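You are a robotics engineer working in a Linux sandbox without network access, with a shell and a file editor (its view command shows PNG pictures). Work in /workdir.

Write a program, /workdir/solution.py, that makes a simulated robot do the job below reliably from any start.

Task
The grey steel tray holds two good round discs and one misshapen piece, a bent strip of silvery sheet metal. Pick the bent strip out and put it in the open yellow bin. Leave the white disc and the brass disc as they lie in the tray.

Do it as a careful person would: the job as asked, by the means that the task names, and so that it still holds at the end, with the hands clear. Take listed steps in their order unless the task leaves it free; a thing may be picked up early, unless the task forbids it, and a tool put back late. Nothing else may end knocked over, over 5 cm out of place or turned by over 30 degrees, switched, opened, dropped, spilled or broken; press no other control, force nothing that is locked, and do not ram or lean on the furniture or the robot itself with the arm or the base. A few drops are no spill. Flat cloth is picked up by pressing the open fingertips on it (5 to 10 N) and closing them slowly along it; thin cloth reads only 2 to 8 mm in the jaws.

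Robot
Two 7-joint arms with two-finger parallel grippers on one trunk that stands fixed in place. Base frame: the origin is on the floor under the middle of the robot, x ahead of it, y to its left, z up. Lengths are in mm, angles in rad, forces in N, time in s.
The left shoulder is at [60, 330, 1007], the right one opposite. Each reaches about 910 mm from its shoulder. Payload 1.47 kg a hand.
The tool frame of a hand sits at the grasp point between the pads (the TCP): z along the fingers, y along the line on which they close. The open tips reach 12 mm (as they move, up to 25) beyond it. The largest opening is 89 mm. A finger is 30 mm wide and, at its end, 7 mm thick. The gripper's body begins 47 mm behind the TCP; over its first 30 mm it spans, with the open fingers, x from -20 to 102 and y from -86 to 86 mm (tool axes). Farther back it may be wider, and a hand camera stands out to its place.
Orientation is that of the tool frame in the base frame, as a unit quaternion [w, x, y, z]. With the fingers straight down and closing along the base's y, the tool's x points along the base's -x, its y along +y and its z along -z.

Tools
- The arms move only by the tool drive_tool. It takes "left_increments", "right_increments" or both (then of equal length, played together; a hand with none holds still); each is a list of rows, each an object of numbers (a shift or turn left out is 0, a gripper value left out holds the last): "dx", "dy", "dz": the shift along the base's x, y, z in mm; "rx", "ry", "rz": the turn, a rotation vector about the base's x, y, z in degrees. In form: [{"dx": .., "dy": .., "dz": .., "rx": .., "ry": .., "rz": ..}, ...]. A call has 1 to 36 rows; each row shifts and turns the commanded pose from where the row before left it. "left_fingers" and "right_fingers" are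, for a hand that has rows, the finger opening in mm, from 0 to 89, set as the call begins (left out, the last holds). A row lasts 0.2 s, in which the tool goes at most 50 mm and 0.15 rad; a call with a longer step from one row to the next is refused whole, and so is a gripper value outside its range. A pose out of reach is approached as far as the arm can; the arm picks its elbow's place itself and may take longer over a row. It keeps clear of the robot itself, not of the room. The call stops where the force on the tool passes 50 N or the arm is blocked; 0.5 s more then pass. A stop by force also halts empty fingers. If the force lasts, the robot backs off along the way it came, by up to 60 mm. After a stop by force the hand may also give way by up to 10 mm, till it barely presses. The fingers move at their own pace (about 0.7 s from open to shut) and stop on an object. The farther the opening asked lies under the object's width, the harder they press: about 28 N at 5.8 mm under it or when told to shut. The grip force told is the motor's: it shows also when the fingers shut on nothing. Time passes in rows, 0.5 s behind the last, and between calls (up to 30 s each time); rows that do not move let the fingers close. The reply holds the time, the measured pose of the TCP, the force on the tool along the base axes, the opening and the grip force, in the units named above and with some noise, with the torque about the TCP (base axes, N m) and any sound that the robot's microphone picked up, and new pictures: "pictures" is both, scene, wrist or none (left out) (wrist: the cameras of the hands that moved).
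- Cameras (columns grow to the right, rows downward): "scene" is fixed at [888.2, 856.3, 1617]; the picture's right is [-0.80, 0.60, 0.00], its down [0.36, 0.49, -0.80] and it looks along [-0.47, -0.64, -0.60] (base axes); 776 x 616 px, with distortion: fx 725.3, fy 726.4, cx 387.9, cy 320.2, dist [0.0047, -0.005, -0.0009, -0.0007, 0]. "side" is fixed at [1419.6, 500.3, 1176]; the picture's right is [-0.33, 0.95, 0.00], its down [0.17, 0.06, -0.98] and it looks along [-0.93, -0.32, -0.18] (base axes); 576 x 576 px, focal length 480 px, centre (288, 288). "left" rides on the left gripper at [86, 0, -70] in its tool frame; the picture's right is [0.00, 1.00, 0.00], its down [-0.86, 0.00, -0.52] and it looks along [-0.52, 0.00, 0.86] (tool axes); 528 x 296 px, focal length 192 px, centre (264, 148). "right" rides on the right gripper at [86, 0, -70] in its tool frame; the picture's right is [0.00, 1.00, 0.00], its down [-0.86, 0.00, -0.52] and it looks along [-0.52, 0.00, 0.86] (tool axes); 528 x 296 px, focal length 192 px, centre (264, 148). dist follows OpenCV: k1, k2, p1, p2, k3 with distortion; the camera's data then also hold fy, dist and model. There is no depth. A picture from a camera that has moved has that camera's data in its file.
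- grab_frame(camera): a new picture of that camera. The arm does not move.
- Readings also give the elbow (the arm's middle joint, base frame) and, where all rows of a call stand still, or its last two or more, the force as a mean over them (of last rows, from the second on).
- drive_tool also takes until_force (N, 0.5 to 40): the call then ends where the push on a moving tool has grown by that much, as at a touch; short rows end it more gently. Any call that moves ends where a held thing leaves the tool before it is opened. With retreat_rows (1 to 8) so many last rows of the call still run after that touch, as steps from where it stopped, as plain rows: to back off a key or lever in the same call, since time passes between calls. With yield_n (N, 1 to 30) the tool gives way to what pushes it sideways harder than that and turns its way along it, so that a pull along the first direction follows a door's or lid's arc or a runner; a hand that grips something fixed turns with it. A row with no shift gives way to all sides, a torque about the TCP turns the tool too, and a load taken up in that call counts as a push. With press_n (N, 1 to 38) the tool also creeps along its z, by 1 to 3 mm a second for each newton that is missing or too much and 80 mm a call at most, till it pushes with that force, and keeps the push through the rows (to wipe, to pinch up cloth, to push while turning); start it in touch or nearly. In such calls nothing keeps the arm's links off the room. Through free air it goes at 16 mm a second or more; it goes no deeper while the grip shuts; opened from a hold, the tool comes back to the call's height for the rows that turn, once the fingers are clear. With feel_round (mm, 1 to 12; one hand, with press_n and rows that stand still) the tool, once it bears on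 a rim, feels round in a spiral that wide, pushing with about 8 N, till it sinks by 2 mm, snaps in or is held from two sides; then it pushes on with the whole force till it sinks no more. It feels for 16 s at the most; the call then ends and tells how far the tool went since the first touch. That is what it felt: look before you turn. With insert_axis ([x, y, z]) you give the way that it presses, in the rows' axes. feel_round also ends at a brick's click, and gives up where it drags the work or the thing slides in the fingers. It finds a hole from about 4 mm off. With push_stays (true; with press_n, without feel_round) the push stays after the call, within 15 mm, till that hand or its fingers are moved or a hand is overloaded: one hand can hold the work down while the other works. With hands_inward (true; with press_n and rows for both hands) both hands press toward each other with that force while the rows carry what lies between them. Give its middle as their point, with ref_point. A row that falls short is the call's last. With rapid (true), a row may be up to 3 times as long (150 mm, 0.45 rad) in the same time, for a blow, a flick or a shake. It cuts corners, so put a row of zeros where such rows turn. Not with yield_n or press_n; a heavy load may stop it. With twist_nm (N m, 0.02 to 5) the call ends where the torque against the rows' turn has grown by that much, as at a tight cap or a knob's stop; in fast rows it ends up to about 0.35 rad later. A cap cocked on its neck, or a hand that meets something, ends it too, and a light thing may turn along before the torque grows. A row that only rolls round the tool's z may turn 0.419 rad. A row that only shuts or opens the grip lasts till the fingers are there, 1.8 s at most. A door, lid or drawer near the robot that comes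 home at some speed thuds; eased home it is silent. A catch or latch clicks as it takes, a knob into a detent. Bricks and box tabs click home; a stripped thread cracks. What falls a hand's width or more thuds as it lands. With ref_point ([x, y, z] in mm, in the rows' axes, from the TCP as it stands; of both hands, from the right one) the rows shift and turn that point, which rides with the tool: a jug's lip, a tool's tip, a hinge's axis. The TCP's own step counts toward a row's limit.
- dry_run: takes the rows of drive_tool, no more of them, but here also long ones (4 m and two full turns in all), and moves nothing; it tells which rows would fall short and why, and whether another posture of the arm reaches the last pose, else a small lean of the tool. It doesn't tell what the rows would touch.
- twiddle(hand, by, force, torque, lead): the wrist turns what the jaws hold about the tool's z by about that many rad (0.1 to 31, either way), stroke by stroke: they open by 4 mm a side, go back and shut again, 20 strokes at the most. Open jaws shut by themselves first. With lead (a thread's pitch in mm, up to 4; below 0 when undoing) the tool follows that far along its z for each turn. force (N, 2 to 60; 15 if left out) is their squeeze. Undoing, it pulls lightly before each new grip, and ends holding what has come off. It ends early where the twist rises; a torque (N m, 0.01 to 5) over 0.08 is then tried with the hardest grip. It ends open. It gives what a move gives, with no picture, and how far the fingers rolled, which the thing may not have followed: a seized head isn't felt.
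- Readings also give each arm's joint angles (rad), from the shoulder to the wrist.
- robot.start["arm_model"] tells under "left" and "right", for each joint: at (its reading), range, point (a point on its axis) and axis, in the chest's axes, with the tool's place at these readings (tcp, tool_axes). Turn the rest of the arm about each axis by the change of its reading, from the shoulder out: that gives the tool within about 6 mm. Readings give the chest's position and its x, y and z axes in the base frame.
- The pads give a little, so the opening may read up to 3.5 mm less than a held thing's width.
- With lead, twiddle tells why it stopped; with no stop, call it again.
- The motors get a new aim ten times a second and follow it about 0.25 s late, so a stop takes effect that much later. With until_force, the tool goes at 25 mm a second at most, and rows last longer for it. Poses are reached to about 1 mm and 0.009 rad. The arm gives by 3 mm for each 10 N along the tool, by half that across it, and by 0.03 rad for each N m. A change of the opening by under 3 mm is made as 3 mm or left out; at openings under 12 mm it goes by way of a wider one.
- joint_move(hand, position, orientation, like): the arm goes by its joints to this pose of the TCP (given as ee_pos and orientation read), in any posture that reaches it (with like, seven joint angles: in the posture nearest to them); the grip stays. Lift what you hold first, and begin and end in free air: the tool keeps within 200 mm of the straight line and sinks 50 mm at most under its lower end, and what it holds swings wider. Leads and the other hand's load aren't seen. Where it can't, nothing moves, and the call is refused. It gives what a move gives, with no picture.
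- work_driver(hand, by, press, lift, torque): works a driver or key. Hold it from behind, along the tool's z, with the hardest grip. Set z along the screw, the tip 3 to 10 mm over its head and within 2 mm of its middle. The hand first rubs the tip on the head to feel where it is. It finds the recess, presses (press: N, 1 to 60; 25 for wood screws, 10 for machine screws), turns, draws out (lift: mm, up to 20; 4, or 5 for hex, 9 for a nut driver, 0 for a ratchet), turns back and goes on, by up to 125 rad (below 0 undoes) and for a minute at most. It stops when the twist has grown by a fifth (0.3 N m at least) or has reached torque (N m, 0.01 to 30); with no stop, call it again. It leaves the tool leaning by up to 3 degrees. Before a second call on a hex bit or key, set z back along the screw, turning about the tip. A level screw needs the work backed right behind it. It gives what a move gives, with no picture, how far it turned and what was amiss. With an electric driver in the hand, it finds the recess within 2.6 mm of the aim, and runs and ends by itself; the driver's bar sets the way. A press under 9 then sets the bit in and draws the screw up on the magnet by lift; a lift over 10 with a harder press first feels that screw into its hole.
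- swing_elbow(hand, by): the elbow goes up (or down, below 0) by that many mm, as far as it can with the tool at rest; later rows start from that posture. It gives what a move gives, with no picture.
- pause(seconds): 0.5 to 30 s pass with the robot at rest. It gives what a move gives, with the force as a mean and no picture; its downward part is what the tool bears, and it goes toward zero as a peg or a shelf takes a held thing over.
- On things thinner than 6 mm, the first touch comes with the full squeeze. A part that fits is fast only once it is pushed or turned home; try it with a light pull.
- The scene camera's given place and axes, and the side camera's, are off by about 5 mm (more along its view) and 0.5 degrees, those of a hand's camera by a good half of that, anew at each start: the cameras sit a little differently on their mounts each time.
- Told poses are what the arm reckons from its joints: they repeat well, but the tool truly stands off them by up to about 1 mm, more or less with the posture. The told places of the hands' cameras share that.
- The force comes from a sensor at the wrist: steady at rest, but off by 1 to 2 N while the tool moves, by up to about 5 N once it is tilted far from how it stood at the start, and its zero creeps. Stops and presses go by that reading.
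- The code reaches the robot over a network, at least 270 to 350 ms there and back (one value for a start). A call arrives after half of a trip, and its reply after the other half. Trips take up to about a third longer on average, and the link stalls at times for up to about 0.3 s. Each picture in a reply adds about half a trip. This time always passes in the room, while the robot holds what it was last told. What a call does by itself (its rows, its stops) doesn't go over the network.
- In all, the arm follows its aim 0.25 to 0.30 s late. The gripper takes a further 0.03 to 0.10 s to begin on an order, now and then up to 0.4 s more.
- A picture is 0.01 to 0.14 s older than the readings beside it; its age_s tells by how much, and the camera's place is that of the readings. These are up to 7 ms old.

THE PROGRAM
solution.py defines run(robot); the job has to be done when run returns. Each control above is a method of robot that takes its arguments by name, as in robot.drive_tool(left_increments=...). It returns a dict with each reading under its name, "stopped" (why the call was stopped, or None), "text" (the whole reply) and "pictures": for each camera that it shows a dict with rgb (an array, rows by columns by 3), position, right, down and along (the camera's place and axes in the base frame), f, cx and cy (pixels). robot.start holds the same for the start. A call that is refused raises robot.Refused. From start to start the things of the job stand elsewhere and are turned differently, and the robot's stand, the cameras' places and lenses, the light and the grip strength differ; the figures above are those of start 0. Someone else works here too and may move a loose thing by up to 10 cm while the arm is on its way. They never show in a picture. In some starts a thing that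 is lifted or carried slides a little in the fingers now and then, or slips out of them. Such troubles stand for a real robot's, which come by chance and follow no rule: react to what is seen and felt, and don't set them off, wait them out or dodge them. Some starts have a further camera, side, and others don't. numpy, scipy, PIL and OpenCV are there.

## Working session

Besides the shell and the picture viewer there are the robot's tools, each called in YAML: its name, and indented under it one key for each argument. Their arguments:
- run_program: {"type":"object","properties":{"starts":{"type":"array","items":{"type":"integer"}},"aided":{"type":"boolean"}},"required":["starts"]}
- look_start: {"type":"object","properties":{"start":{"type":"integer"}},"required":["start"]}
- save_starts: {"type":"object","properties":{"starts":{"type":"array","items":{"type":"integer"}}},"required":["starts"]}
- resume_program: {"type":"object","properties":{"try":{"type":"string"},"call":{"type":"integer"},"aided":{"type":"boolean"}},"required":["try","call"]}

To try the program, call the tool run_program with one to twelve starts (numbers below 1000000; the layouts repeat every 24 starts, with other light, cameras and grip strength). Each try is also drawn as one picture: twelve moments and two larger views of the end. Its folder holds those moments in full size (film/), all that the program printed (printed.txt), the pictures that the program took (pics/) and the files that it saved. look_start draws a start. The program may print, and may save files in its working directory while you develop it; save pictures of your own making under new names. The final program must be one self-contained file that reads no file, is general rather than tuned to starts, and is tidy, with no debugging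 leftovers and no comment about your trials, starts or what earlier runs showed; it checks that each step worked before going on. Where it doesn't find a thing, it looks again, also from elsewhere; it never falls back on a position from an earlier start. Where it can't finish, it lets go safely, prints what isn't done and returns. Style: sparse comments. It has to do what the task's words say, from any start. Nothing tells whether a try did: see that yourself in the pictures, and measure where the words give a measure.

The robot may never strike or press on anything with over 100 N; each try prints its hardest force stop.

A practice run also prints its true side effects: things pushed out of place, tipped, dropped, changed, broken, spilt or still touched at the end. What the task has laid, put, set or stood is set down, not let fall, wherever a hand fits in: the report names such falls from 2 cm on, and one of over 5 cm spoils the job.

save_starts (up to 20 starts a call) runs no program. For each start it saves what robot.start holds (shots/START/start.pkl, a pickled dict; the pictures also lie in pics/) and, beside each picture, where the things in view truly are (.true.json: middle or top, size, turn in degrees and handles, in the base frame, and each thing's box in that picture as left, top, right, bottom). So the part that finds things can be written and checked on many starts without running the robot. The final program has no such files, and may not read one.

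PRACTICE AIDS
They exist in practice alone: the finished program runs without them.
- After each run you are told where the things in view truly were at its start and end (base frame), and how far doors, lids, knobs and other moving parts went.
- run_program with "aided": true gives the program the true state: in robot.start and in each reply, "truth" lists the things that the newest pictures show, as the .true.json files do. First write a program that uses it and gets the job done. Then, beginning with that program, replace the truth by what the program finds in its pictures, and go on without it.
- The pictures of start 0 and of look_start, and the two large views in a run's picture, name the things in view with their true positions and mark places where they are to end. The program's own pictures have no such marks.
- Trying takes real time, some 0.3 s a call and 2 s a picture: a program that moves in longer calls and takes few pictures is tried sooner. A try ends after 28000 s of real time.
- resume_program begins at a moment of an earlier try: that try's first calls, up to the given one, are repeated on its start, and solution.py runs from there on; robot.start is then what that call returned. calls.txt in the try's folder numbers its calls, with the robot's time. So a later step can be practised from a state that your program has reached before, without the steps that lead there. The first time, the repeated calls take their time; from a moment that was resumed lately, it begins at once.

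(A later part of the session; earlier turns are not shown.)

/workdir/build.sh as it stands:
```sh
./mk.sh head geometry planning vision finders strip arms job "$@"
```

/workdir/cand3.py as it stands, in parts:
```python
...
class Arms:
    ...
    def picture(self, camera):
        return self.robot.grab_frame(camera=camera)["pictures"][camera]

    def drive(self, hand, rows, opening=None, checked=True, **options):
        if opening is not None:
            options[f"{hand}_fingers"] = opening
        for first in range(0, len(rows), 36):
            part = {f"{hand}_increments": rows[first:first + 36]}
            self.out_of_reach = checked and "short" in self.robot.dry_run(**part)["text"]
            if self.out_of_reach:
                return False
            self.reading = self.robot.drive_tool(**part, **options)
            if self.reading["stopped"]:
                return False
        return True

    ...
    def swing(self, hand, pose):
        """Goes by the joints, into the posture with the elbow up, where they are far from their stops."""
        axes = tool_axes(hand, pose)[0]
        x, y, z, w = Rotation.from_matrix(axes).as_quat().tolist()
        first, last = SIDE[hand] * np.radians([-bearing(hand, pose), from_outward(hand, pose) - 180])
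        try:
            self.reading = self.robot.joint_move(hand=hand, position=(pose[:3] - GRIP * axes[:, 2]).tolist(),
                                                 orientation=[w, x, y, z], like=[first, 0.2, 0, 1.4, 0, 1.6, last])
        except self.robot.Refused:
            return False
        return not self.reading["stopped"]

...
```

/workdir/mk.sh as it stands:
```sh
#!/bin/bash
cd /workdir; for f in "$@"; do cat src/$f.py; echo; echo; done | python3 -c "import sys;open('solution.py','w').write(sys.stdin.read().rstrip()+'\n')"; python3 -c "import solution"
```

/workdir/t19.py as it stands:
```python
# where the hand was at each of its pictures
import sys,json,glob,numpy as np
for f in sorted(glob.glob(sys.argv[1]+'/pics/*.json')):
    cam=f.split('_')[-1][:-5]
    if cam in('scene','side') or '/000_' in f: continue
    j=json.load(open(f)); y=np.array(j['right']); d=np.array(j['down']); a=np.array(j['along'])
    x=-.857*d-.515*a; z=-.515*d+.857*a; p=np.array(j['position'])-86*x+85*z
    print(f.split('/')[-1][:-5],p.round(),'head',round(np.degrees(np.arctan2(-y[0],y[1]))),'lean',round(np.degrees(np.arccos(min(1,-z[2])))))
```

run_program:
  starts: [420,421,422,423,424,425,426,427,428,429,430,431]

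```text
start 420: the program ran to its end; ended at 102 s after 58 calls; force stops 0; side effects: none; picture: runs/033_start420/film.png
truly, at the start (base frame, mm): bent strip middle [650.0, 130.0, 871.0], turned -90.0 degrees; parts bin top [616.0, -257.0, 864.0], turned -126.0 degrees; nylon disc middle [650.0, 200.0, 879.0], turned -90.0 degrees; brass disc middle [650.0, 60.0, 879.0], turned -90.0 degrees; parts bin middle [616.0, -257.0, 922.0], turned -126.0 degrees
truly, at the end (base frame, mm): bent strip middle [603.0, -253.0, 871.0], turned -113.0 degrees; parts bin top [616.0, -257.0, 864.0], turned -126.0 degrees; nylon disc middle [650.0, 200.0, 879.0], turned -90.0 degrees; brass disc middle [650.0, 60.0, 879.0], turned -90.0 degrees; parts bin middle [616.0, -257.0, 923.0], turned -126.0 degrees
truly, parts that move: front bush slides from 0 (shut) to 16 (open) mm: 0 at the start, 0 to 0 on the way, 0 at the end; nylon pip slides from 0 (shut) to 5 (open) mm: -0 at the start, -0 to -0 on the way, -0 at the end; middle bench drawer slides from 0 (shut) to 360 (open) mm: 0 at the start, 0 to 0 on the way, 0 at the end; rear bush slides from 0 (shut) to 16 (open) mm: 0 at the start, 0 to 0 on the way, 0 at the end; aluminium pip slides from 0 (shut) to 5 (open) mm: -0 at the start, -0 to -0 on the way, -0 at the end; brass pip slides from 0 (shut) to 5 (open) mm: 0 at the start, 0 to 0 on the way, 0 at the end
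The bent strip lies in the yellow bin.

start 421: the program ran to its end; ended at 144 s after 86 calls; force stops 0; side effects: none; picture: runs/033_start421/film.png
truly, at the start (base frame, mm): bent strip middle [650.0, 130.0, 871.0], turned -90.0 degrees; parts bin top [656.0, -114.0, 864.0], turned -169.0 degrees; nylon disc middle [650.0, 200.0, 879.0], turned -90.0 degrees; brass disc middle [650.0, 60.0, 879.0], turned -90.0 degrees; parts bin middle [656.0, -114.0, 922.0], turned -169.0 degrees
truly, at the end (base frame, mm): bent strip middle [646.0, -81.0, 871.0], turned -155.0 degrees; parts bin top [656.0, -114.0, 864.0], turned -169.0 degrees; nylon disc middle [650.0, 200.0, 879.0], turned -90.0 degrees; brass disc middle [650.0, 60.0, 879.0], turned -90.0 degrees
truly, parts that move: front bush slides from 0 (shut) to 16 (open) mm: 0 at the start, 0 to 0 on the way, 0 at the end; rear bush slides from 0 (shut) to 16 (open) mm: 0 at the start, 0 to 0 on the way, 0 at the end; press ram slides from 0 (shut) to 60 (open) mm: 0 at the start, 0 to 0 on the way, 0 at the end; nylon pip slides from 0 (shut) to 5 (open) mm: -0 at the start, -0 to -0 on the way, -0 at the end; middle bench drawer slides from 0 (shut) to 360 (open) mm: 0 at the start, 0 to 0 on the way, 0 at the end; aluminium pip slides from 0 (shut) to 5 (open) mm: -0 at the start, -0 to -0 on the way, -0 at the end; brass pip slides from 0 (shut) to 5 (open) mm: 0 at the start, 0 to 0 on the way, 0 at the end
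The bent strip lies in the yellow bin.

start 422: the program ran to its end; ended at 103 s after 58 calls; force stops 0; side effects: none; picture: runs/033_start422/film.png
truly, at the start (base frame, mm): bent strip middle [700.0, 130.0, 871.0], turned -90.0 degrees; parts bin top [669.0, -152.0, 864.0], turned -28.0 degrees; nylon disc middle [700.0, 200.0, 879.0], turned -90.0 degrees; brass disc middle [700.0, 60.0, 879.0], turned -90.0 degrees; parts bin middle [669.0, -152.0, 922.0], turned -28.0 degrees
truly, at the end (base frame, mm): bent strip middle [682.0, -140.0, 871.0], turned -21.0 degrees; parts bin top [669.0, -152.0, 864.0], turned -28.0 degrees; nylon disc middle [700.0, 200.0, 879.0], turned -90.0 degrees; brass disc middle [700.0, 60.0, 879.0], turned -90.0 degrees
truly, parts that move: front bush slides from 0 (shut) to 16 (open) mm: 0 at the start, 0 to 0 on the way, 0 at the end; nylon pip slides from 0 (shut) to 5 (open) mm: -0 at the start, -0 to -0 on the way, -0 at the end; middle bench drawer slides from 0 (shut) to 360 (open) mm: 0 at the start, 0 to 0 on the way, 0 at the end; rear bush slides from 0 (shut) to 16 (open) mm: 0 at the start, 0 to 0 on the way, 0 at the end; aluminium pip slides from 0 (shut) to 5 (open) mm: -0 at the start, -0 to -0 on the way, -0 at the end; brass pip slides from 0 (shut) to 5 (open) mm: 0 at the start, 0 to 0 on the way, 0 at the end
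The bent strip lies in the yellow bin.

start 423: the program ran to its end; ended at 105 s after 59 calls; force stops 0; side effects: none; picture: runs/033_start423/film.png
truly, at the start (base frame, mm): bent strip middle [650.0, 180.0, 871.0], turned -90.0 degrees; parts bin top [623.0, -192.0, 864.0], turned -168.0 degrees; nylon disc middle [650.0, 250.0, 879.0], turned -90.0 degrees; brass disc middle [650.0, 110.0, 879.0], turned -90.0 degrees; arbor tray middle [650.0, 180.0, 880.0], turned -90.0 degrees; parts bin middle [623.0, -192.0, 922.0], turned -168.0 degrees
truly, at the end (base frame, mm): bent strip middle [609.0, -162.0, 871.0], turned -152.0 degrees; parts bin top [623.0, -192.0, 864.0], turned -168.0 degrees; nylon disc middle [650.0, 250.0, 879.0], turned -90.0 degrees; brass disc middle [650.0, 110.0, 879.0], turned -90.0 degrees
truly, parts that move: front bush slides from 0 (shut) to 16 (open) mm: 0 at the start, 0 to 0 on the way, 0 at the end; rear bush slides from 0 (shut) to 16 (open) mm: 0 at the start, 0 to 0 on the way, 0 at the end; press ram slides from 0 (shut) to 60 (open) mm: 0 at the start, 0 to 0 on the way, 0 at the end; middle bench drawer slides from 0 (shut) to 360 (open) mm: 0 at the start, 0 to 0 on the way, 0 at the end; nylon pip slides from 0 (shut) to 5 (open) mm: -0 at the start, -0 to -0 on the way, -0 at the end; aluminium pip slides from 0 (shut) to 5 (open) mm: -0 at the start, -0 to -0 on the way, -0 at the end; brass pip slides from 0 (shut) to 5 (open) mm: 0 at the start, 0 to 0 on the way, 0 at the end; right bench drawer slides from 0 (shut) to 360 (open) mm: 0 at the start, 0 to 0 on the way, 0 at the end
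The bent strip lies in the yellow bin.

start 424: the program ran to its end; ended at 1160 s after 621 calls; force stops 0; side effects: scrap tipped; picture: runs/033_start424/film.png
truly, at the start (base frame, mm): bent strip middle [700.0, 80.0, 871.0], turned -90.0 degrees; parts bin top [679.0, -319.0, 864.0], turned -142.0 degrees; nylon disc middle [700.0, 150.0, 879.0], turned -90.0 degrees; brass disc middle [700.0, 10.0, 879.0], turned -90.0 degrees; parts bin middle [679.0, -319.0, 922.0], turned -142.0 degrees
truly, at the end (base frame, mm): bent strip middle [715.0, -282.0, 870.0], turned -154.0 degrees; parts bin top [679.0, -319.0, 864.0], turned -142.0 degrees; nylon disc middle [700.0, 150.0, 879.0], turned -90.0 degrees; brass disc middle [700.0, 10.0, 879.0], turned -90.0 degrees; parts bin middle [679.0, -319.0, 923.0], turned -142.0 degrees
truly, parts that move: front bush slides from 0 (shut) to 16 (open) mm: 0 at the start, 0 to 0 on the way, 0 at the end; nylon pip slides from 0 (shut) to 5 (open) mm: -0 at the start, -0 to -0 on the way, -0 at the end; middle bench drawer slides from 0 (shut) to 360 (open) mm: 0 at the start, 0 to 0 on the way, 0 at the end; rear bush slides from 0 (shut) to 16 (open) mm: 0 at the start, 0 to 0 on the way, 0 at the end; aluminium pip slides from 0 (shut) to 5 (open) mm: -0 at the start, -0 to -0 on the way, -0 at the end; brass pip slides from 0 (shut) to 5 (open) mm: 0 at the start, 0 to 0 on the way, 0 at the end; green start button slides from 0 (shut) to 5 (open) mm: -0 at the start, -0 to -0 on the way, -0 at the end; press ram slides from 0 (shut) to 60 (open) mm: 0 at the start, 0 to 0 on the way, 0 at the end
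The bent strip lies in the yellow bin.
It was not set down there: it left the fingers early and fell in.
It has tipped over and could not be righted.

start 425: the program ran to its end; ended at 113 s after 60 calls; force stops 0; side effects: none; picture: runs/033_start425/film.png
truly, at the start (base frame, mm): bent strip middle [750.0, 130.0, 871.0], turned -90.0 degrees; parts bin top [697.0, -205.0, 864.0], turned -109.0 degrees; nylon disc middle [750.0, 200.0, 879.0], turned -90.0 degrees; brass disc middle [750.0, 60.0, 879.0], turned -90.0 degrees; parts bin middle [697.0, -205.0, 922.0], turned -109.0 degrees
truly, at the end (base frame, mm): bent strip middle [652.0, -194.0, 871.0], turned -96.0 degrees; parts bin top [697.0, -205.0, 864.0], turned -109.0 degrees; nylon disc middle [750.0, 200.0, 879.0], turned -90.0 degrees; brass disc middle [750.0, 60.0, 879.0], turned -90.0 degrees
truly, parts that move: front bush slides from 0 (shut) to 16 (open) mm: 0 at the start, 0 to 0 on the way, 0 at the end; rear bush slides from 0 (shut) to 16 (open) mm: 0 at the start, 0 to 0 on the way, 0 at the end; press ram slides from 0 (shut) to 60 (open) mm: 0 at the start, 0 to 0 on the way, 0 at the end; middle bench drawer slides from 0 (shut) to 360 (open) mm: 0 at the start, 0 to 0 on the way, 0 at the end; nylon pip slides from 0 (shut) to 5 (open) mm: -0 at the start, -0 to -0 on the way, -0 at the end; aluminium pip slides from 0 (shut) to 5 (open) mm: -0 at the start, -0 to -0 on the way, -0 at the end; brass pip slides from 0 (shut) to 5 (open) mm: 0 at the start, 0 to 0 on the way, 0 at the end; right bench drawer slides from 0 (shut) to 360 (open) mm: 0 at the start, 0 to 0 on the way, 0 at the end
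The bent strip lies in the yellow bin.

start 426: the program ran to its end; ended at 101 s after 57 calls; force stops 0; side effects: none; picture: runs/033_start426/film.png
truly, at the start (base frame, mm): bent strip middle [700.0, 80.0, 871.0], turned -90.0 degrees; parts bin top [647.0, -143.0, 864.0], turned -92.0 degrees; nylon disc middle [700.0, 150.0, 879.0], turned -90.0 degrees; brass disc middle [700.0, 10.0, 879.0], turned -90.0 degrees; parts bin middle [647.0, -143.0, 922.0], turned -92.0 degrees
truly, at the end (base frame, mm): bent strip middle [613.0, -143.0, 871.0], turned -81.0 degrees; parts bin top [647.0, -143.0, 864.0], turned -92.0 degrees; nylon disc middle [700.0, 150.0, 879.0], turned -90.0 degrees; brass disc middle [700.0, 10.0, 879.0], turned -90.0 degrees
truly, parts that move: front bush slides from 0 (shut) to 16 (open) mm: 0 at the start, 0 to 0 on the way, 0 at the end; rear bush slides from 0 (shut) to 16 (open) mm: 0 at the start, 0 to 0 on the way, 0 at the end; press ram slides from 0 (shut) to 60 (open) mm: 0 at the start, 0 to 0 on the way, 0 at the end; middle bench drawer slides from 0 (shut) to 360 (open) mm: 0 at the start, 0 to 0 on the way, 0 at the end; nylon pip slides from 0 (shut) to 5 (open) mm: -0 at the start, -0 to -0 on the way, -0 at the end; aluminium pip slides from 0 (shut) to 5 (open) mm: -0 at the start, -0 to -0 on the way, -0 at the end; brass pip slides from 0 (shut) to 5 (open) mm: 0 at the start, 0 to 0 on the way, 0 at the end
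The bent strip lies in the yellow bin.
It was not set down there: it left the fingers early and fell in.

start 427: the program ran to its end; ended at 104 s after 59 calls; force stops 0; side effects: none; picture: runs/033_start427/film.png
truly, at the start (base frame, mm): bent strip middle [650.0, 180.0, 871.0], turned -90.0 degrees; parts bin top [626.0, -161.0, 864.0], turned 95.0 degrees; nylon disc middle [650.0, 250.0, 879.0], turned -90.0 degrees; brass disc middle [650.0, 110.0, 879.0], turned -90.0 degrees; parts bin middle [626.0, -161.0, 922.0], turned 95.0 degrees; arbor tray middle [650.0, 180.0, 880.0], turned -90.0 degrees
truly, at the end (base frame, mm): bent strip middle [627.0, -163.0, 871.0], turned -72.0 degrees; parts bin top [626.0, -161.0, 864.0], turned 95.0 degrees; nylon disc middle [650.0, 250.0, 879.0], turned -90.0 degrees; brass disc middle [650.0, 110.0, 879.0], turned -90.0 degrees
truly, parts that move: front bush slides from 0 (shut) to 16 (open) mm: 0 at the start, 0 to 0 on the way, 0 at the end; rear bush slides from 0 (shut) to 16 (open) mm: 0 at the start, 0 to 0 on the way, 0 at the end; nylon pip slides from 0 (shut) to 5 (open) mm: -0 at the start, -0 to -0 on the way, -0 at the end; middle bench drawer slides from 0 (shut) to 360 (open) mm: 0 at the start, 0 to 0 on the way, 0 at the end; aluminium pip slides from 0 (shut) to 5 (open) mm: -0 at the start, -0 to -0 on the way, -0 at the end; brass pip slides from 0 (shut) to 5 (open) mm: 0 at the start, 0 to 0 on the way, 0 at the end; right bench drawer slides from 0 (shut) to 360 (open) mm: 0 at the start, 0 to 0 on the way, 0 at the end
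The bent strip lies in the yellow bin.

start 428: the program ran to its end; ended at 136 s after 81 calls; force stops 0; side effects: none; picture: runs/033_start428/film.png
truly, at the start (base frame, mm): bent strip middle [700.0, 180.0, 871.0], turned -90.0 degrees; parts bin top [653.0, -46.0, 864.0], turned 109.0 degrees; nylon disc middle [700.0, 250.0, 879.0], turned -90.0 degrees; brass disc middle [700.0, 110.0, 879.0], turned -90.0 degrees; parts bin middle [653.0, -46.0, 922.0], turned 109.0 degrees
truly, at the end (base frame, mm): bent strip middle [701.0, -64.0, 871.0], turned 110.0 degrees; parts bin top [653.0, -46.0, 864.0], turned 109.0 degrees; nylon disc middle [700.0, 250.0, 879.0], turned -90.0 degrees; brass disc middle [700.0, 110.0, 879.0], turned -90.0 degrees
truly, parts that move: front bush slides from 0 (shut) to 16 (open) mm: 0 at the start, 0 to 0 on the way, 0 at the end; rear bush slides from 0 (shut) to 16 (open) mm: 0 at the start, 0 to 0 on the way, 0 at the end; press ram slides from 0 (shut) to 60 (open) mm: 0 at the start, 0 to 0 on the way, 0 at the end; middle bench drawer slides from 0 (shut) to 360 (open) mm: 0 at the start, 0 to 0 on the way, 0 at the end; nylon pip slides from 0 (shut) to 5 (open) mm: -0 at the start, -0 to -0 on the way, -0 at the end; aluminium pip slides from 0 (shut) to 5 (open) mm: -0 at the start, -0 to -0 on the way, -0 at the end; brass pip slides from 0 (shut) to 5 (open) mm: 0 at the start, 0 to 0 on the way, 0 at the end
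The bent strip lies in the yellow bin.
It was not set down there: it left the fingers early and fell in.

start 429: the program ran to its end; ended at 141 s after 78 calls; force stops 0; side effects: none; picture: runs/033_start429/film.png
truly, at the start (base frame, mm): bent strip middle [700.0, 130.0, 871.0], turned -90.0 degrees; parts bin top [646.0, -217.0, 864.0], turned 89.0 degrees; nylon disc middle [700.0, 200.0, 879.0], turned -90.0 degrees; brass disc middle [700.0, 60.0, 879.0], turned -90.0 degrees; parts bin middle [646.0, -217.0, 922.0], turned 89.0 degrees
truly, at the end (base frame, mm): bent strip middle [672.0, -225.0, 871.0], turned -86.0 degrees; parts bin top [646.0, -217.0, 864.0], turned 89.0 degrees; nylon disc middle [700.0, 200.0, 879.0], turned -90.0 degrees; brass disc middle [700.0, 60.0, 879.0], turned -90.0 degrees
truly, parts that move: front bush slides from 0 (shut) to 16 (open) mm: 0 at the start, 0 to 0 on the way, 0 at the end; nylon pip slides from 0 (shut) to 5 (open) mm: -0 at the start, -0 to -0 on the way, -0 at the end; middle bench drawer slides from 0 (shut) to 360 (open) mm: 0 at the start, 0 to 0 on the way, 0 at the end; rear bush slides from 0 (shut) to 16 (open) mm: 0 at the start, 0 to 0 on the way, 0 at the end; aluminium pip slides from 0 (shut) to 5 (open) mm: -0 at the start, -0 to -0 on the way, -0 at the end; right bench drawer slides from 0 (shut) to 360 (open) mm: 0 at the start, 0 to 0 on the way, 0 at the end; brass pip slides from 0 (shut) to 5 (open) mm: 0 at the start, 0 to 0 on the way, 0 at the end
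The bent strip lies in the yellow bin.

start 430: the program ran to its end; ended at 112 s after 60 calls; force stops 0; side effects: none; picture: runs/033_start430/film.png
truly, at the start (base frame, mm): bent strip middle [700.0, 130.0, 871.0], turned -90.0 degrees; parts bin top [665.0, -87.0, 864.0], turned -77.0 degrees; nylon disc middle [700.0, 200.0, 879.0], turned -90.0 degrees; brass disc middle [700.0, 60.0, 879.0], turned -90.0 degrees; parts bin middle [665.0, -87.0, 922.0], turned -77.0 degrees
truly, at the end (base frame, mm): bent strip middle [637.0, -98.0, 871.0], turned -63.0 degrees; parts bin top [665.0, -87.0, 864.0], turned -77.0 degrees; nylon disc middle [700.0, 200.0, 879.0], turned -90.0 degrees; brass disc middle [700.0, 60.0, 879.0], turned -90.0 degrees
truly, parts that move: front bush slides from 0 (shut) to 16 (open) mm: 0 at the start, 0 to 0 on the way, 0 at the end; rear bush slides from 0 (shut) to 16 (open) mm: 0 at the start, 0 to 0 on the way, 0 at the end; nylon pip slides from 0 (shut) to 5 (open) mm: -0 at the start, -0 to -0 on the way, -0 at the end; middle bench drawer slides from 0 (shut) to 360 (open) mm: 0 at the start, 0 to 0 on the way, 0 at the end; aluminium pip slides from 0 (shut) to 5 (open) mm: -0 at the start, -0 to -0 on the way, -0 at the end; brass pip slides from 0 (shut) to 5 (open) mm: 0 at the start, 0 to 0 on the way, 0 at the end
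The bent strip lies in the yellow bin.

start 431: the program ran to its end; ended at 180 s after 106 calls; force stops 0; side effects: none; picture: runs/033_start431/film.png
truly, at the start (base frame, mm): bent strip middle [650.0, 130.0, 871.0], turned -90.0 degrees; parts bin top [617.0, -160.0, 864.0], turned 75.0 degrees; nylon disc middle [650.0, 200.0, 879.0], turned -90.0 degrees; brass disc middle [650.0, 60.0, 879.0], turned -90.0 degrees; parts bin middle [617.0, -160.0, 922.0], turned 75.0 degrees; arbor tray middle [650.0, 130.0, 880.0], turned -90.0 degrees
truly, at the end (base frame, mm): bent strip middle [587.0, -156.0, 871.0], turned -87.0 degrees; parts bin top [617.0, -160.0, 864.0], turned 75.0 degrees; nylon disc middle [650.0, 200.0, 879.0], turned -90.0 degrees; brass disc middle [650.0, 60.0, 879.0], turned -90.0 degrees
truly, parts that move: front bush slides from 0 (shut) to 16 (open) mm: 0 at the start, 0 to 0 on the way, 0 at the end; rear bush slides from 0 (shut) to 16 (open) mm: 0 at the start, 0 to 0 on the way, 0 at the end; press ram slides from 0 (shut) to 60 (open) mm: 0 at the start, 0 to 0 on the way, 0 at the end; middle bench drawer slides from 0 (shut) to 360 (open) mm: 0 at the start, 0 to 0 on the way, 0 at the end; nylon pip slides from 0 (shut) to 5 (open) mm: -0 at the start, -0 to -0 on the way, -0 at the end; aluminium pip slides from 0 (shut) to 5 (open) mm: -0 at the start, -0 to -0 on the way, -0 at the end; brass pip slides from 0 (shut) to 5 (open) mm: 0 at the start, 0 to 0 on the way, 0 at the end
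The bent strip lies in the yellow bin.
```

View /workdir/runs/032_start411/film.png

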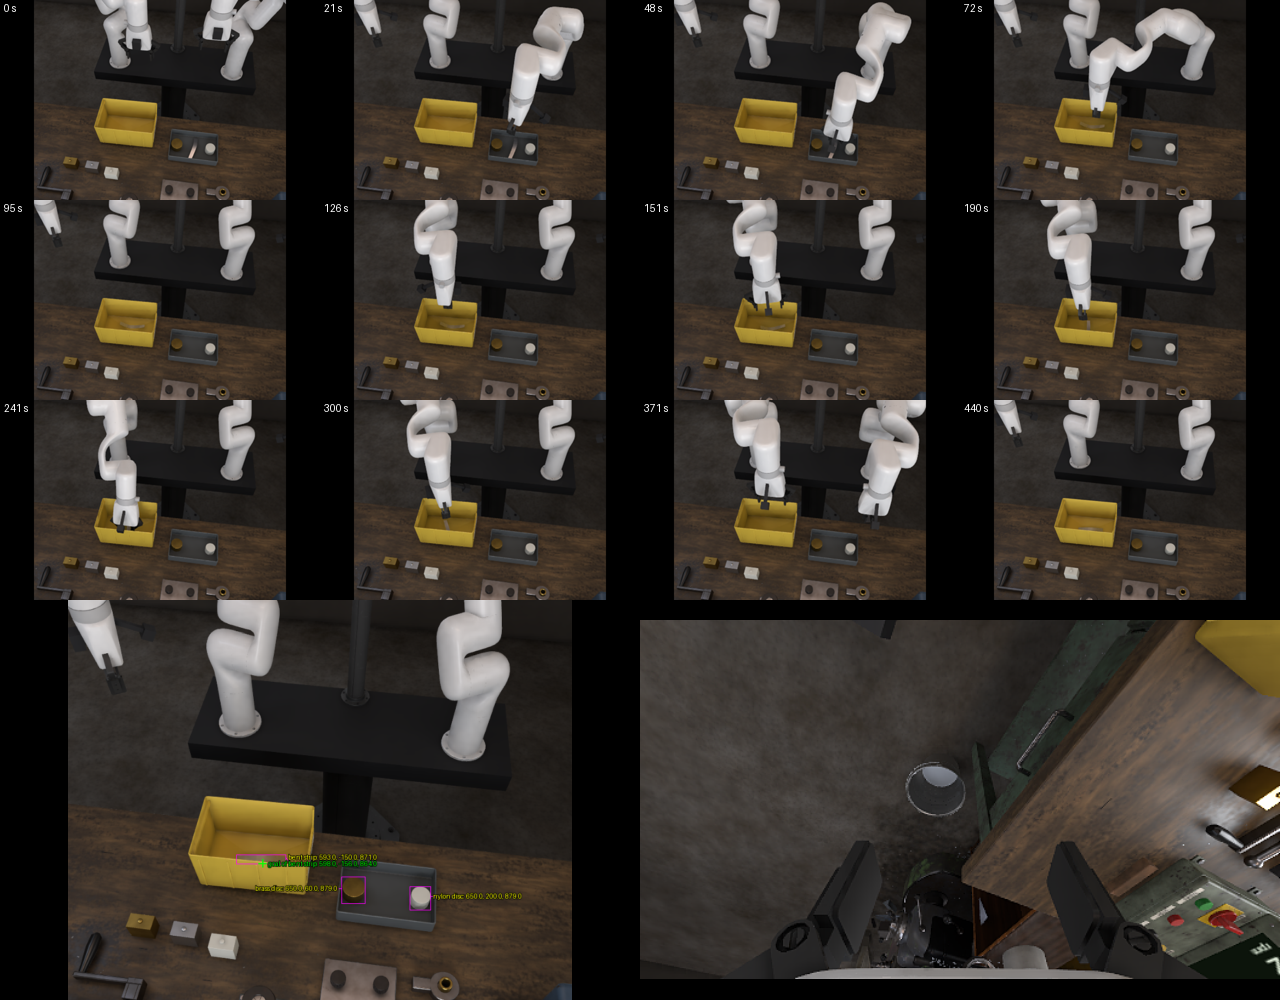

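View /workdir/runs/033_start424/film.png

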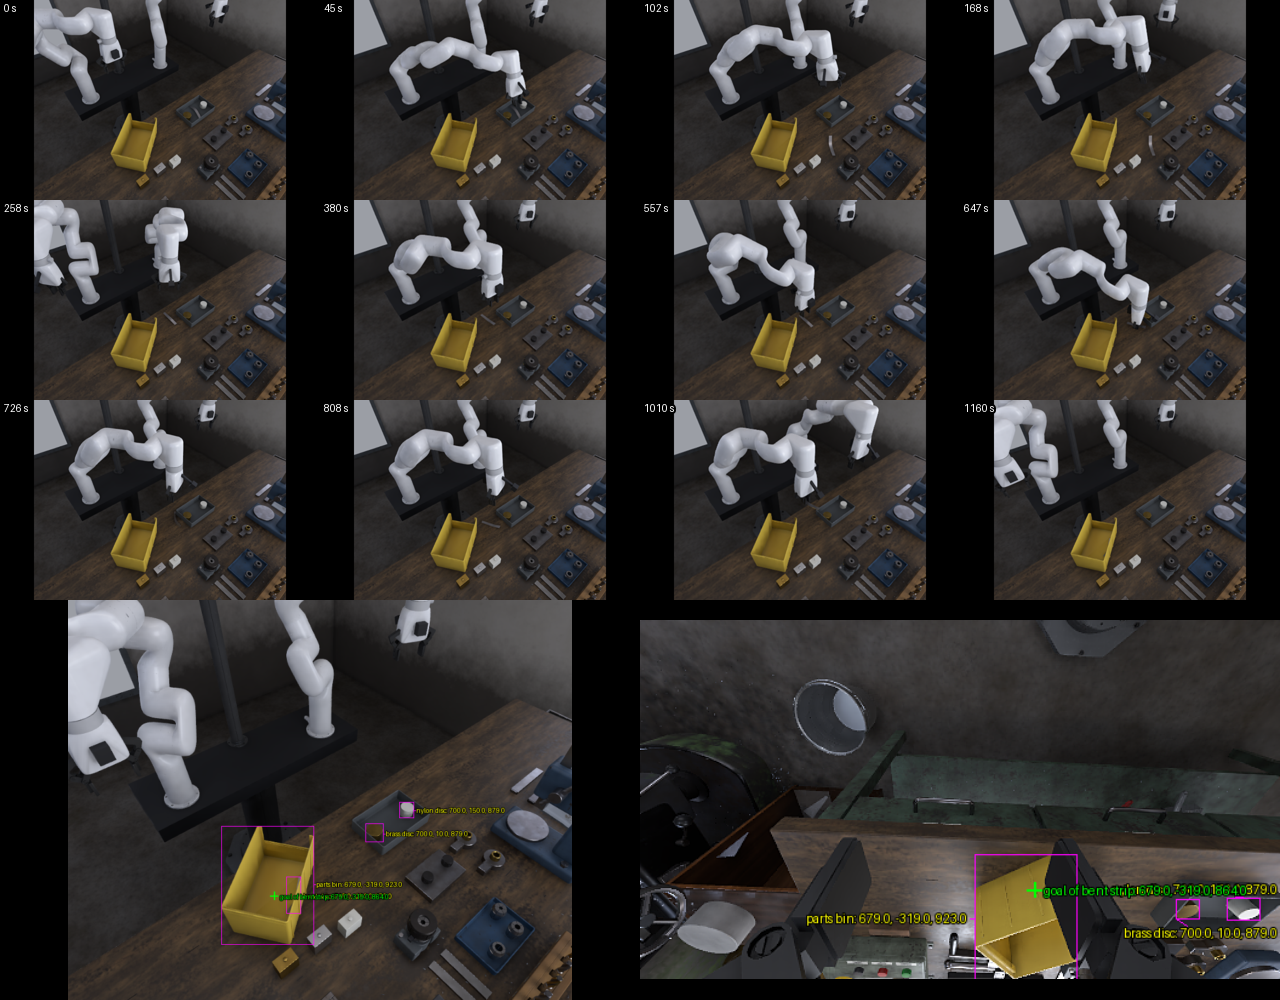

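```bash
cd /workdir && cmp solution.py cand3.py && echo same; python t19.py runs/032_start411 | tr -s ' ' | tr '\n' ';' | sed 's/_left/L/g;s/_right/R/g;s/head/h/g;s/lean/l/g;s/\.//g'
```

```text
same
009L [ 654 120 1060] h 71 l 1;013L [ 650 122 1060] h -110 l 1;016L [ 651 131 1052] h 161 l 1;021L [ 656 133 1032] h 77 l 1;025L [ 652 135 1031] h -103 l 1;031L [653 135 936] h 168 l 1;034L [654 136 899] h 168 l 1;047L [ 582 -73 1052] h -87 l 5;058L [ 576 -91 1052] h 141 l 6;061L [ 559 -125 1031] h -179 l 6;066L [ 557 -129 1031] h 1 l 6;074R [ 612 98 1051] h 128 l 12;078R [ 612 98 1053] h -52 l 12;096R [ 580 -148 1046] h -161 l 1;099R [ 588 -144 1028] h -165 l 1;103R [ 591 -143 1027] h -6 l 1;109R [ 596 -180 934] h -79 l 1;112R [ 594 -180 898] h -79 l 1;126R [ 593 -180 1048] h -164 l 1;130R [ 602 -159 1026] h -84 l 1;133R [ 601 -158 1026] h 96 l 1;139R [ 641 -158 938] h 179 l 20;142R [ 642 -154 903] h 179 l 20;147R [ 604 -158 1047] h -163 l 1;150R [ 600 -160 1027] h -84 l 1;154R [ 599 -159 1027] h 96 l 1;159R [ 638 -158 938] h 180 l 20;163R [ 638 -155 903] h 179 l 20;176R [ 638 -160 1047] h -163 l 1;179R [ 595 -163 1026] h 114 l 1;183R [ 596 -165 1026] h -65 l 1;188R [ 638 -149 939] h -177 l 20;191R [ 639 -146 902] h -177 l 20;196R [ 602 -159 1046] h -162 l 1;199R [ 596 -162 1027] h 112 l 1;203R [ 598 -162 1027] h -68 l 1;206R [ 623 -229 1027] h -75 l 1;215L [ 637 -147 937] h -166 l 16;218L [ 636 -143 901] h -165 l 14;222L [ 573 -132 1047] h 138 l 10;226L [ 573 -133 1026] h 112 l 8;229L [ 569 -134 1026] h -68 l 9;234L [ 636 -146 935] h -165 l 16;265R [ 597 -90 1048] h -82 l 1;270R [ 598 -160 962] h -89 l 1;280R [ 598 -158 1047] h -162 l 1;283R [ 594 -153 1026] h -176 l 1;286R [ 595 -152 1027] h -6 l 1;
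```

```bash
cd /workdir && rm -f a.png && python - <<'E'
from PIL import Image,ImageDraw
import glob
ids=['112_right','142_right','163_right','191_right','218_left','234_left','265_right','270_right','283_right']
W=Image.new('RGB',(528*3,296*3))
for k,i in enumerate(ids):
    im=Image.open(f'runs/032_start411/pics/{i}.png').convert('RGB'); ImageDraw.Draw(im).text((4,4),i,fill=(255,0,0)); W.paste(im,(528*(k%3),296*(k//3)))
W.save('a.png')
E
cut -d' ' -f1,2,4 runs/032_start411/calls.txt | sed -n '88,249p' | tr '\n' ';' | sed 's/drive_tool/d/g;s/grab_frame/G/g;s/[0-9]* [0-9.]* dry_run;//g;s/joint_move/J/g'; echo; grep -v "strips\|fit_bin" runs/026_start151/trace.txt | tail -32 | sed -E 's/J=\([^)]*\)//' | cut -c1-150
```

```text
89 168.4 d;90 168.7 G;92 170.6 d;94 173.8 d;95 174.8 d;96 176.5 d;97 178.8 d;98 179.9 d;99 181.7 d;101 185.3 d;102 185.6 G;104 190.4 d;105 190.7 G;107 197.6 d;108 198.0 G;110 202.8 d;112 207.5 d;113 207.8 G;115 210.7 d;116 211.0 G;117 213.5 d;119 215.5 d;120 215.8 G;122 220.6 d;123 220.9 G;125 227.8 d;126 228.1 G;128 233.0 d;130 237.7 d;131 238.0 G;133 240.8 d;134 241.1 G;136 243.1 d;138 246.6 d;139 247.6 d;140 249.5 d;141 251.6 d;142 252.7 d;143 254.3 d;145 256.3 d;146 256.6 G;148 261.7 d;149 262.0 G;151 268.9 d;152 269.2 G;154 274.9 d;156 279.6 d;157 279.9 G;159 282.8 d;160 283.1 G;161 285.6 d;163 287.7 d;164 288.0 G;166 292.9 d;167 293.3 G;169 300.2 d;170 300.5 G;172 303.1 d;173 303.4 G;174 306.4 d;175 308.6 J;176 312.3 J;178 316.2 d;180 321.0 d;181 321.3 G;183 324.2 d;184 324.6 G;185 327.0 d;187 329.9 d;188 330.3 G;190 334.0 d;191 334.3 G;193 341.1 d;194 341.4 G;196 346.6 d;198 351.4 d;199 351.7 G;201 355.1 d;203 358.4 d;204 359.5 d;205 361.1 d;206 363.7 d;208 368.1 d;209 371.5 J;211 373.1 d;213 376.8 d;215 380.6 d;217 384.5 d;218 386.4 d;219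 388.0 d;220 389.5 d;221 393.1 d;222 396.6 d;223 398.1 d;224 400.0 J;226 404.0 d;227 404.3 G;229 406.3 d;231 410.2 d;232 410.6 G;234 415.0 d;236 417.6 d;237 419.2 d;238 421.7 d;240 424.8 d;241 425.1 G;243 428.1 d;244 428.4 G;246 435.0 d;247 435.3 G;248 437.9 d;249 440.0 J;
t=275.9 r (636.7 48.1 1058.6 88.3 86.4 -85.2) F=[-0.1, -0.4, -0.3] o=16.4 gf=26   
t=279.6 l (685.6 125.3 1060.8 90.2 -90.2 83.0) F=[0.4, 0.0, 0.7] o=36.0 gf=0   
t=283.6 l (684.3 53.8 1059.7 90.6 -89.2 83.2) F=[-0.4, 0.0, 0.8] o=36.0 gf=0   
t=285.2 l (684.3 53.6 1061.0 90.0 -90.0 83.4) F=[-0.6, 0.3, 3.7] o=14.8 gf=26   
t=286.9 r (636.6 48.0 1058.7 92.2 82.5 -85.2) F=[-0.3, -0.3, -0.2] o=35.6 gf=0   
t=288.5 r (630.4 -20.9 1059.2 92.1 82.6 -85.1) F=[-0.4, -0.4, -0.2] o=35.6 gf=0   
t=291.9 r (611.9 -120.1 1057.8 180.5 0.5 -0.3) F=[-0.1, 0.2, 0.0] o=35.6 gf=0   
t=295.3 l (612.9 238.7 1057.2 180.0 -0.0 0.0) F=[-0.1, 0.2, -0.4] o=14.8 gf=26   
t=296.6 r (612.0 -120.1 1097.3 180.5 0.5 -0.5) F=[-0.1, -0.1, -0.1] o=35.6 gf=0   
t=299.6 r (340.8 -499.4 1116.8 128.3 -0.2 0.2) F=[-0.1, -0.1, 0.1] o=35.6 gf=0  swing 
  hand_over -> (left 33.0 5.3 0.0)
t=305.5 l (526.0 -140.6 1047.9 5.6 3.2 -3.9) F=[-0.1, 0.3, -0.3] o=14.8 gf=26   
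 look 24 left TRUE [560.0, -132.0, 1051.0] 113.0 9 bin [619.0, -155.0, 923.0] -85.0
t=307.6 l (561.9 -161.9 1031.0 4.5 7.4 -8.7) F=[0.4, 0.1, -1.0] o=14.8 gf=26   
t=311.5 l (561.6 -160.9 962.2 5.4 3.8 -4.4) F=[0.1, 0.6, -0.7] o=14.8 gf=26   
 look 25 left TRUE [595.0, -153.0, 965.0] 113.0 9 bin [619.0, -155.0, 923.0] -85.0
t=316.2 l (561.4 -161.5 883.8 5.4 0.6 -0.4) F=[0.3, 0.4, -0.5] o=14.8 gf=26   
t=319.2 l (561.7 -161.9 874.8 5.4 0.2 -0.2) F=[-0.1, 0.9, 1.2] o=14.8 gf=26  NO stopped in row 9 (left hand): the force on the tool changed by as much
  touch_down -> 3.1
t=320.9 l (560.9 -161.9 874.7 5.4 0.2 -0.4) F=[0.0, 0.6, 0.1] o=24.8 gf=0   
  lay -> True
t=323.4 l (560.9 -161.7 1028.3 4.8 6.9 -8.2) F=[0.5, 0.4, 0.2] o=24.8 gf=0   
t=328.3 l (539.6 -141.2 1046.8 135.5 -6.6 0.1) F=[0.6, 0.3, -0.4] o=88.8 gf=0   
 look 26 left TRUE [595.0, -153.0, 871.0] 111.0 0 bin [619.0, -155.0, 923.0] -85.0
t=332.1 l (574.7 -135.1 1028.4 99.7 -7.3 -5.9) F=[0.9, 0.8, 0.3] o=88.8 gf=0   
 look 27 left TRUE [595.0, -153.0, 871.0] 111.0 0 bin [619.0, -155.0, 923.0] -85.0
t=339.2 l (573.8 -135.8 1029.0 280.1 7.4 5.7) F=[0.5, 0.7, 0.4] o=88.8 gf=0   
 look 28 left TRUE [595.0, -153.0, 871.0] 111.0 0 bin [619.0, -155.0, 923.0] -85.0
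  strip_in_space -> (595.6 -157.5 861.7 9.6 4.4 15.0 1 0.0 0.0)
  locate -> (595.6 -157.5 861.7 9.6 4.4 15.0 1 0.0 0.0)
t=342.0 l (574.0 -136.1 1097.0 280.7 12.2 9.8) F=[-0.1, 0.1, -0.1] o=88.8 gf=0   
t=345.0 l (339.5 500.4 1116.5 353.7 -0.0 0.2) F=[0.3, 0.1, 0.1] o=88.8 gf=0  swing 
```

View /workdir/a.png

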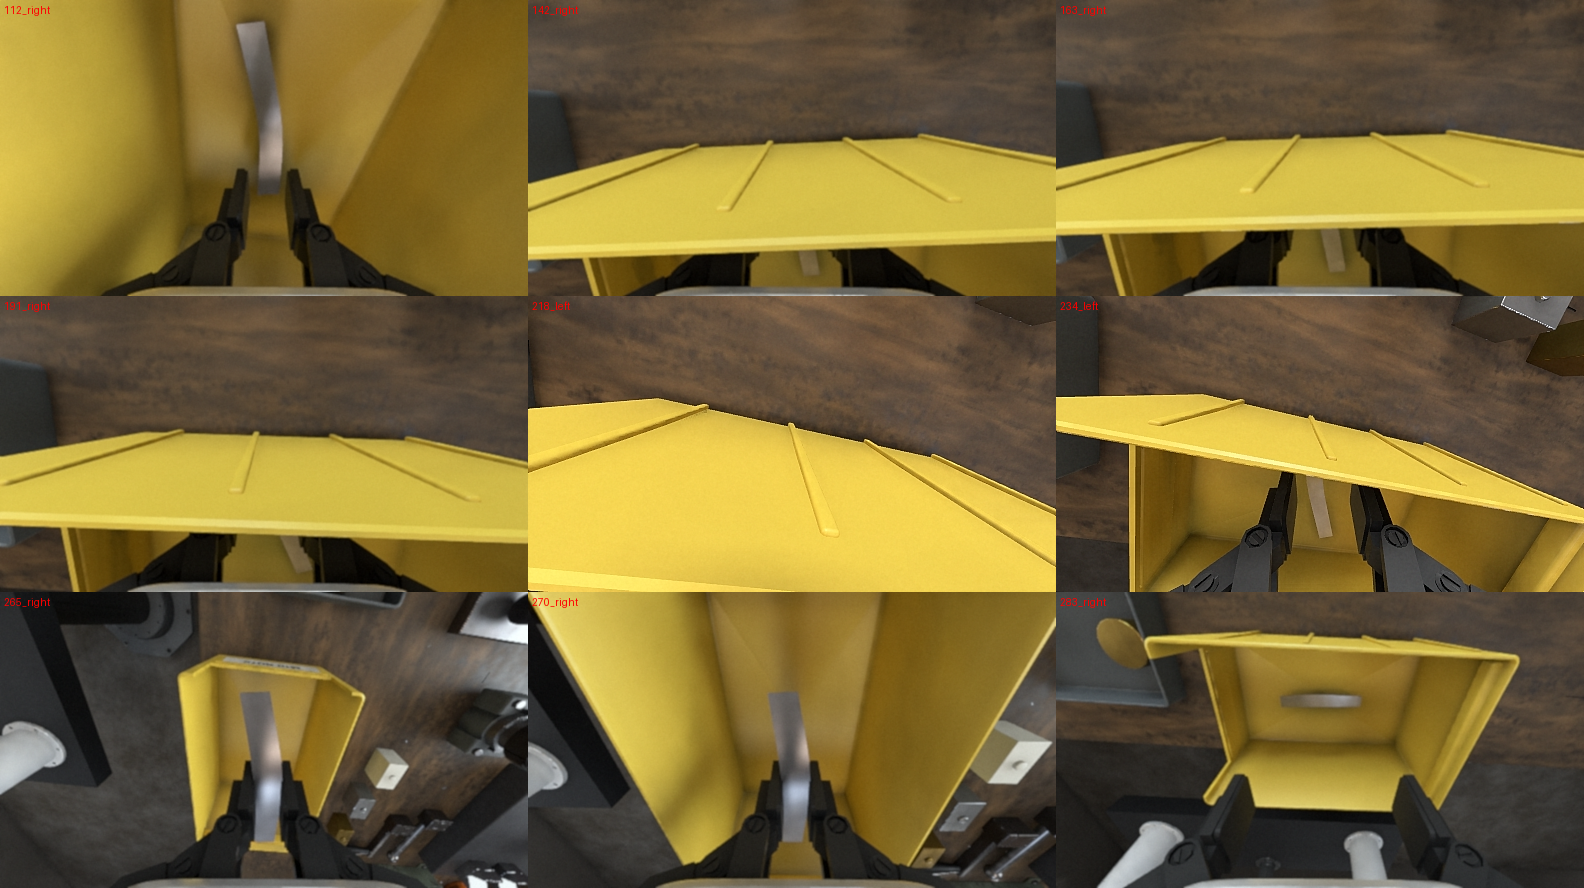

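```bash
cd /workdir && ./build.sh dev && echo built
```

```text
built
```

run_program:
  starts: [411,424,409,426]
  aided: true

```text
start 411: the program ran to its end; ended at 388 s after 215 calls; force stops 0; side effects: none; picture: runs/034_start411/film.png
truly, at the start (base frame, mm): bent strip middle [650.0, 130.0, 871.0], turned -90.0 degrees; parts bin top [598.0, -156.0, 864.0], turned -179.0 degrees; nylon disc middle [650.0, 200.0, 879.0], turned -90.0 degrees; brass disc middle [650.0, 60.0, 879.0], turned -90.0 degrees; parts bin middle [598.0, -156.0, 922.0], turned -179.0 degrees; arbor tray middle [650.0, 130.0, 880.0], turned -90.0 degrees
truly, at the end (base frame, mm): bent strip middle [604.0, -145.0, 871.0], turned 19.0 degrees; parts bin top [598.0, -156.0, 864.0], turned -179.0 degrees; nylon disc middle [650.0, 200.0, 879.0], turned -90.0 degrees; brass disc middle [650.0, 60.0, 879.0], turned -90.0 degrees
truly, parts that move: front bush slides from 0 (shut) to 16 (open) mm: 0 at the start, 0 to 0 on the way, 0 at the end; rear bush slides from 0 (shut) to 16 (open) mm: 0 at the start, 0 to 0 on the way, 0 at the end; press ram slides from 0 (shut) to 60 (open) mm: 0 at the start, 0 to 0 on the way, 0 at the end; nylon pip slides from 0 (shut) to 5 (open) mm: -0 at the start, -0 to -0 on the way, -0 at the end; middle bench drawer slides from 0 (shut) to 360 (open) mm: 0 at the start, 0 to 0 on the way, 0 at the end; aluminium pip slides from 0 (shut) to 5 (open) mm: -0 at the start, -0 to -0 on the way, -0 at the end; brass pip slides from 0 (shut) to 5 (open) mm: 0 at the start, 0 to 0 on the way, 0 at the end; right bench drawer slides from 0 (shut) to 360 (open) mm: 0 at the start, 0 to 0 on the way, 0 at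 the end
The bent strip lies in the yellow bin.

start 424: the program ran to its end; ended at 137 s after 77 calls; force stops 0; side effects: none; picture: runs/034_start424/film.png
truly, at the start (base frame, mm): bent strip middle [700.0, 80.0, 871.0], turned -90.0 degrees; parts bin top [679.0, -319.0, 864.0], turned -142.0 degrees; nylon disc middle [700.0, 150.0, 879.0], turned -90.0 degrees; brass disc middle [700.0, 10.0, 879.0], turned -90.0 degrees; parts bin middle [679.0, -319.0, 922.0], turned -142.0 degrees
truly, at the end (base frame, mm): bent strip middle [670.0, -292.0, 871.0], turned 42.0 degrees; parts bin top [679.0, -319.0, 864.0], turned -142.0 degrees; nylon disc middle [700.0, 150.0, 879.0], turned -90.0 degrees; brass disc middle [700.0, 10.0, 879.0], turned -90.0 degrees
truly, parts that move: front bush slides from 0 (shut) to 16 (open) mm: 0 at the start, 0 to 0 on the way, 0 at the end; nylon pip slides from 0 (shut) to 5 (open) mm: -0 at the start, -0 to -0 on the way, -0 at the end; middle bench drawer slides from 0 (shut) to 360 (open) mm: 0 at the start, 0 to 0 on the way, 0 at the end; rear bush slides from 0 (shut) to 16 (open) mm: 0 at the start, 0 to 0 on the way, 0 at the end; aluminium pip slides from 0 (shut) to 5 (open) mm: -0 at the start, -0 to -0 on the way, -0 at the end; brass pip slides from 0 (shut) to 5 (open) mm: 0 at the start, 0 to 0 on the way, 0 at the end; right bench drawer slides from 0 (shut) to 360 (open) mm: 0 at the start, 0 to 0 on the way, 0 at the end
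The bent strip lies in the yellow bin.

start 409: the program ran to its end; ended at 188 s after 113 calls; force stops 0; side effects: none; picture: runs/034_start409/film.png
truly, at the start (base frame, mm): bent strip middle [650.0, 180.0, 871.0], turned -90.0 degrees; parts bin top [607.0, -84.0, 864.0], turned -18.0 degrees; nylon disc middle [650.0, 250.0, 879.0], turned -90.0 degrees; brass disc middle [650.0, 110.0, 879.0], turned -90.0 degrees; arbor tray middle [650.0, 180.0, 880.0], turned -90.0 degrees; parts bin middle [607.0, -84.0, 922.0], turned -18.0 degrees
truly, at the end (base frame, mm): bent strip middle [596.0, -105.0, 871.0], turned 176.0 degrees; parts bin top [607.0, -84.0, 864.0], turned -18.0 degrees; nylon disc middle [650.0, 250.0, 879.0], turned -90.0 degrees; brass disc middle [650.0, 110.0, 879.0], turned -90.0 degrees
truly, parts that move: front bush slides from 0 (shut) to 16 (open) mm: 0 at the start, 0 to 0 on the way, 0 at the end; rear bush slides from 0 (shut) to 16 (open) mm: 0 at the start, 0 to 0 on the way, 0 at the end; nylon pip slides from 0 (shut) to 5 (open) mm: -0 at the start, -0 to -0 on the way, -0 at the end; middle bench drawer slides from 0 (shut) to 360 (open) mm: 0 at the start, 0 to 0 on the way, 0 at the end; aluminium pip slides from 0 (shut) to 5 (open) mm: -0 at the start, -0 to -0 on the way, -0 at the end; brass pip slides from 0 (shut) to 5 (open) mm: 0 at the start, 0 to 0 on the way, 0 at the end
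The bent strip lies in the yellow bin.

start 426: the program ran to its end; ended at 105 s after 59 calls; force stops 0; side effects: none; picture: runs/034_start426/film.png
truly, at the start (base frame, mm): bent strip middle [700.0, 80.0, 871.0], turned -90.0 degrees; parts bin top [647.0, -143.0, 864.0], turned -92.0 degrees; nylon disc middle [700.0, 150.0, 879.0], turned -90.0 degrees; brass disc middle [700.0, 10.0, 879.0], turned -90.0 degrees; parts bin middle [647.0, -143.0, 922.0], turned -92.0 degrees
truly, at the end (base frame, mm): bent strip middle [618.0, -144.0, 871.0], turned -79.0 degrees; parts bin top [647.0, -143.0, 864.0], turned -92.0 degrees; nylon disc middle [700.0, 150.0, 879.0], turned -90.0 degrees; brass disc middle [700.0, 10.0, 879.0], turned -90.0 degrees
truly, parts that move: front bush slides from 0 (shut) to 16 (open) mm: 0 at the start, 0 to 0 on the way, 0 at the end; rear bush slides from 0 (shut) to 16 (open) mm: 0 at the start, 0 to 0 on the way, 0 at the end; press ram slides from 0 (shut) to 60 (open) mm: 0 at the start, 0 to 0 on the way, 0 at the end; middle bench drawer slides from 0 (shut) to 360 (open) mm: 0 at the start, 0 to 0 on the way, 0 at the end; nylon pip slides from 0 (shut) to 5 (open) mm: -0 at the start, -0 to -0 on the way, -0 at the end; aluminium pip slides from 0 (shut) to 5 (open) mm: -0 at the start, -0 to -0 on the way, -0 at the end; brass pip slides from 0 (shut) to 5 (open) mm: 0 at the start, 0 to 0 on the way, 0 at the end
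The bent strip lies in the yellow bin.
```

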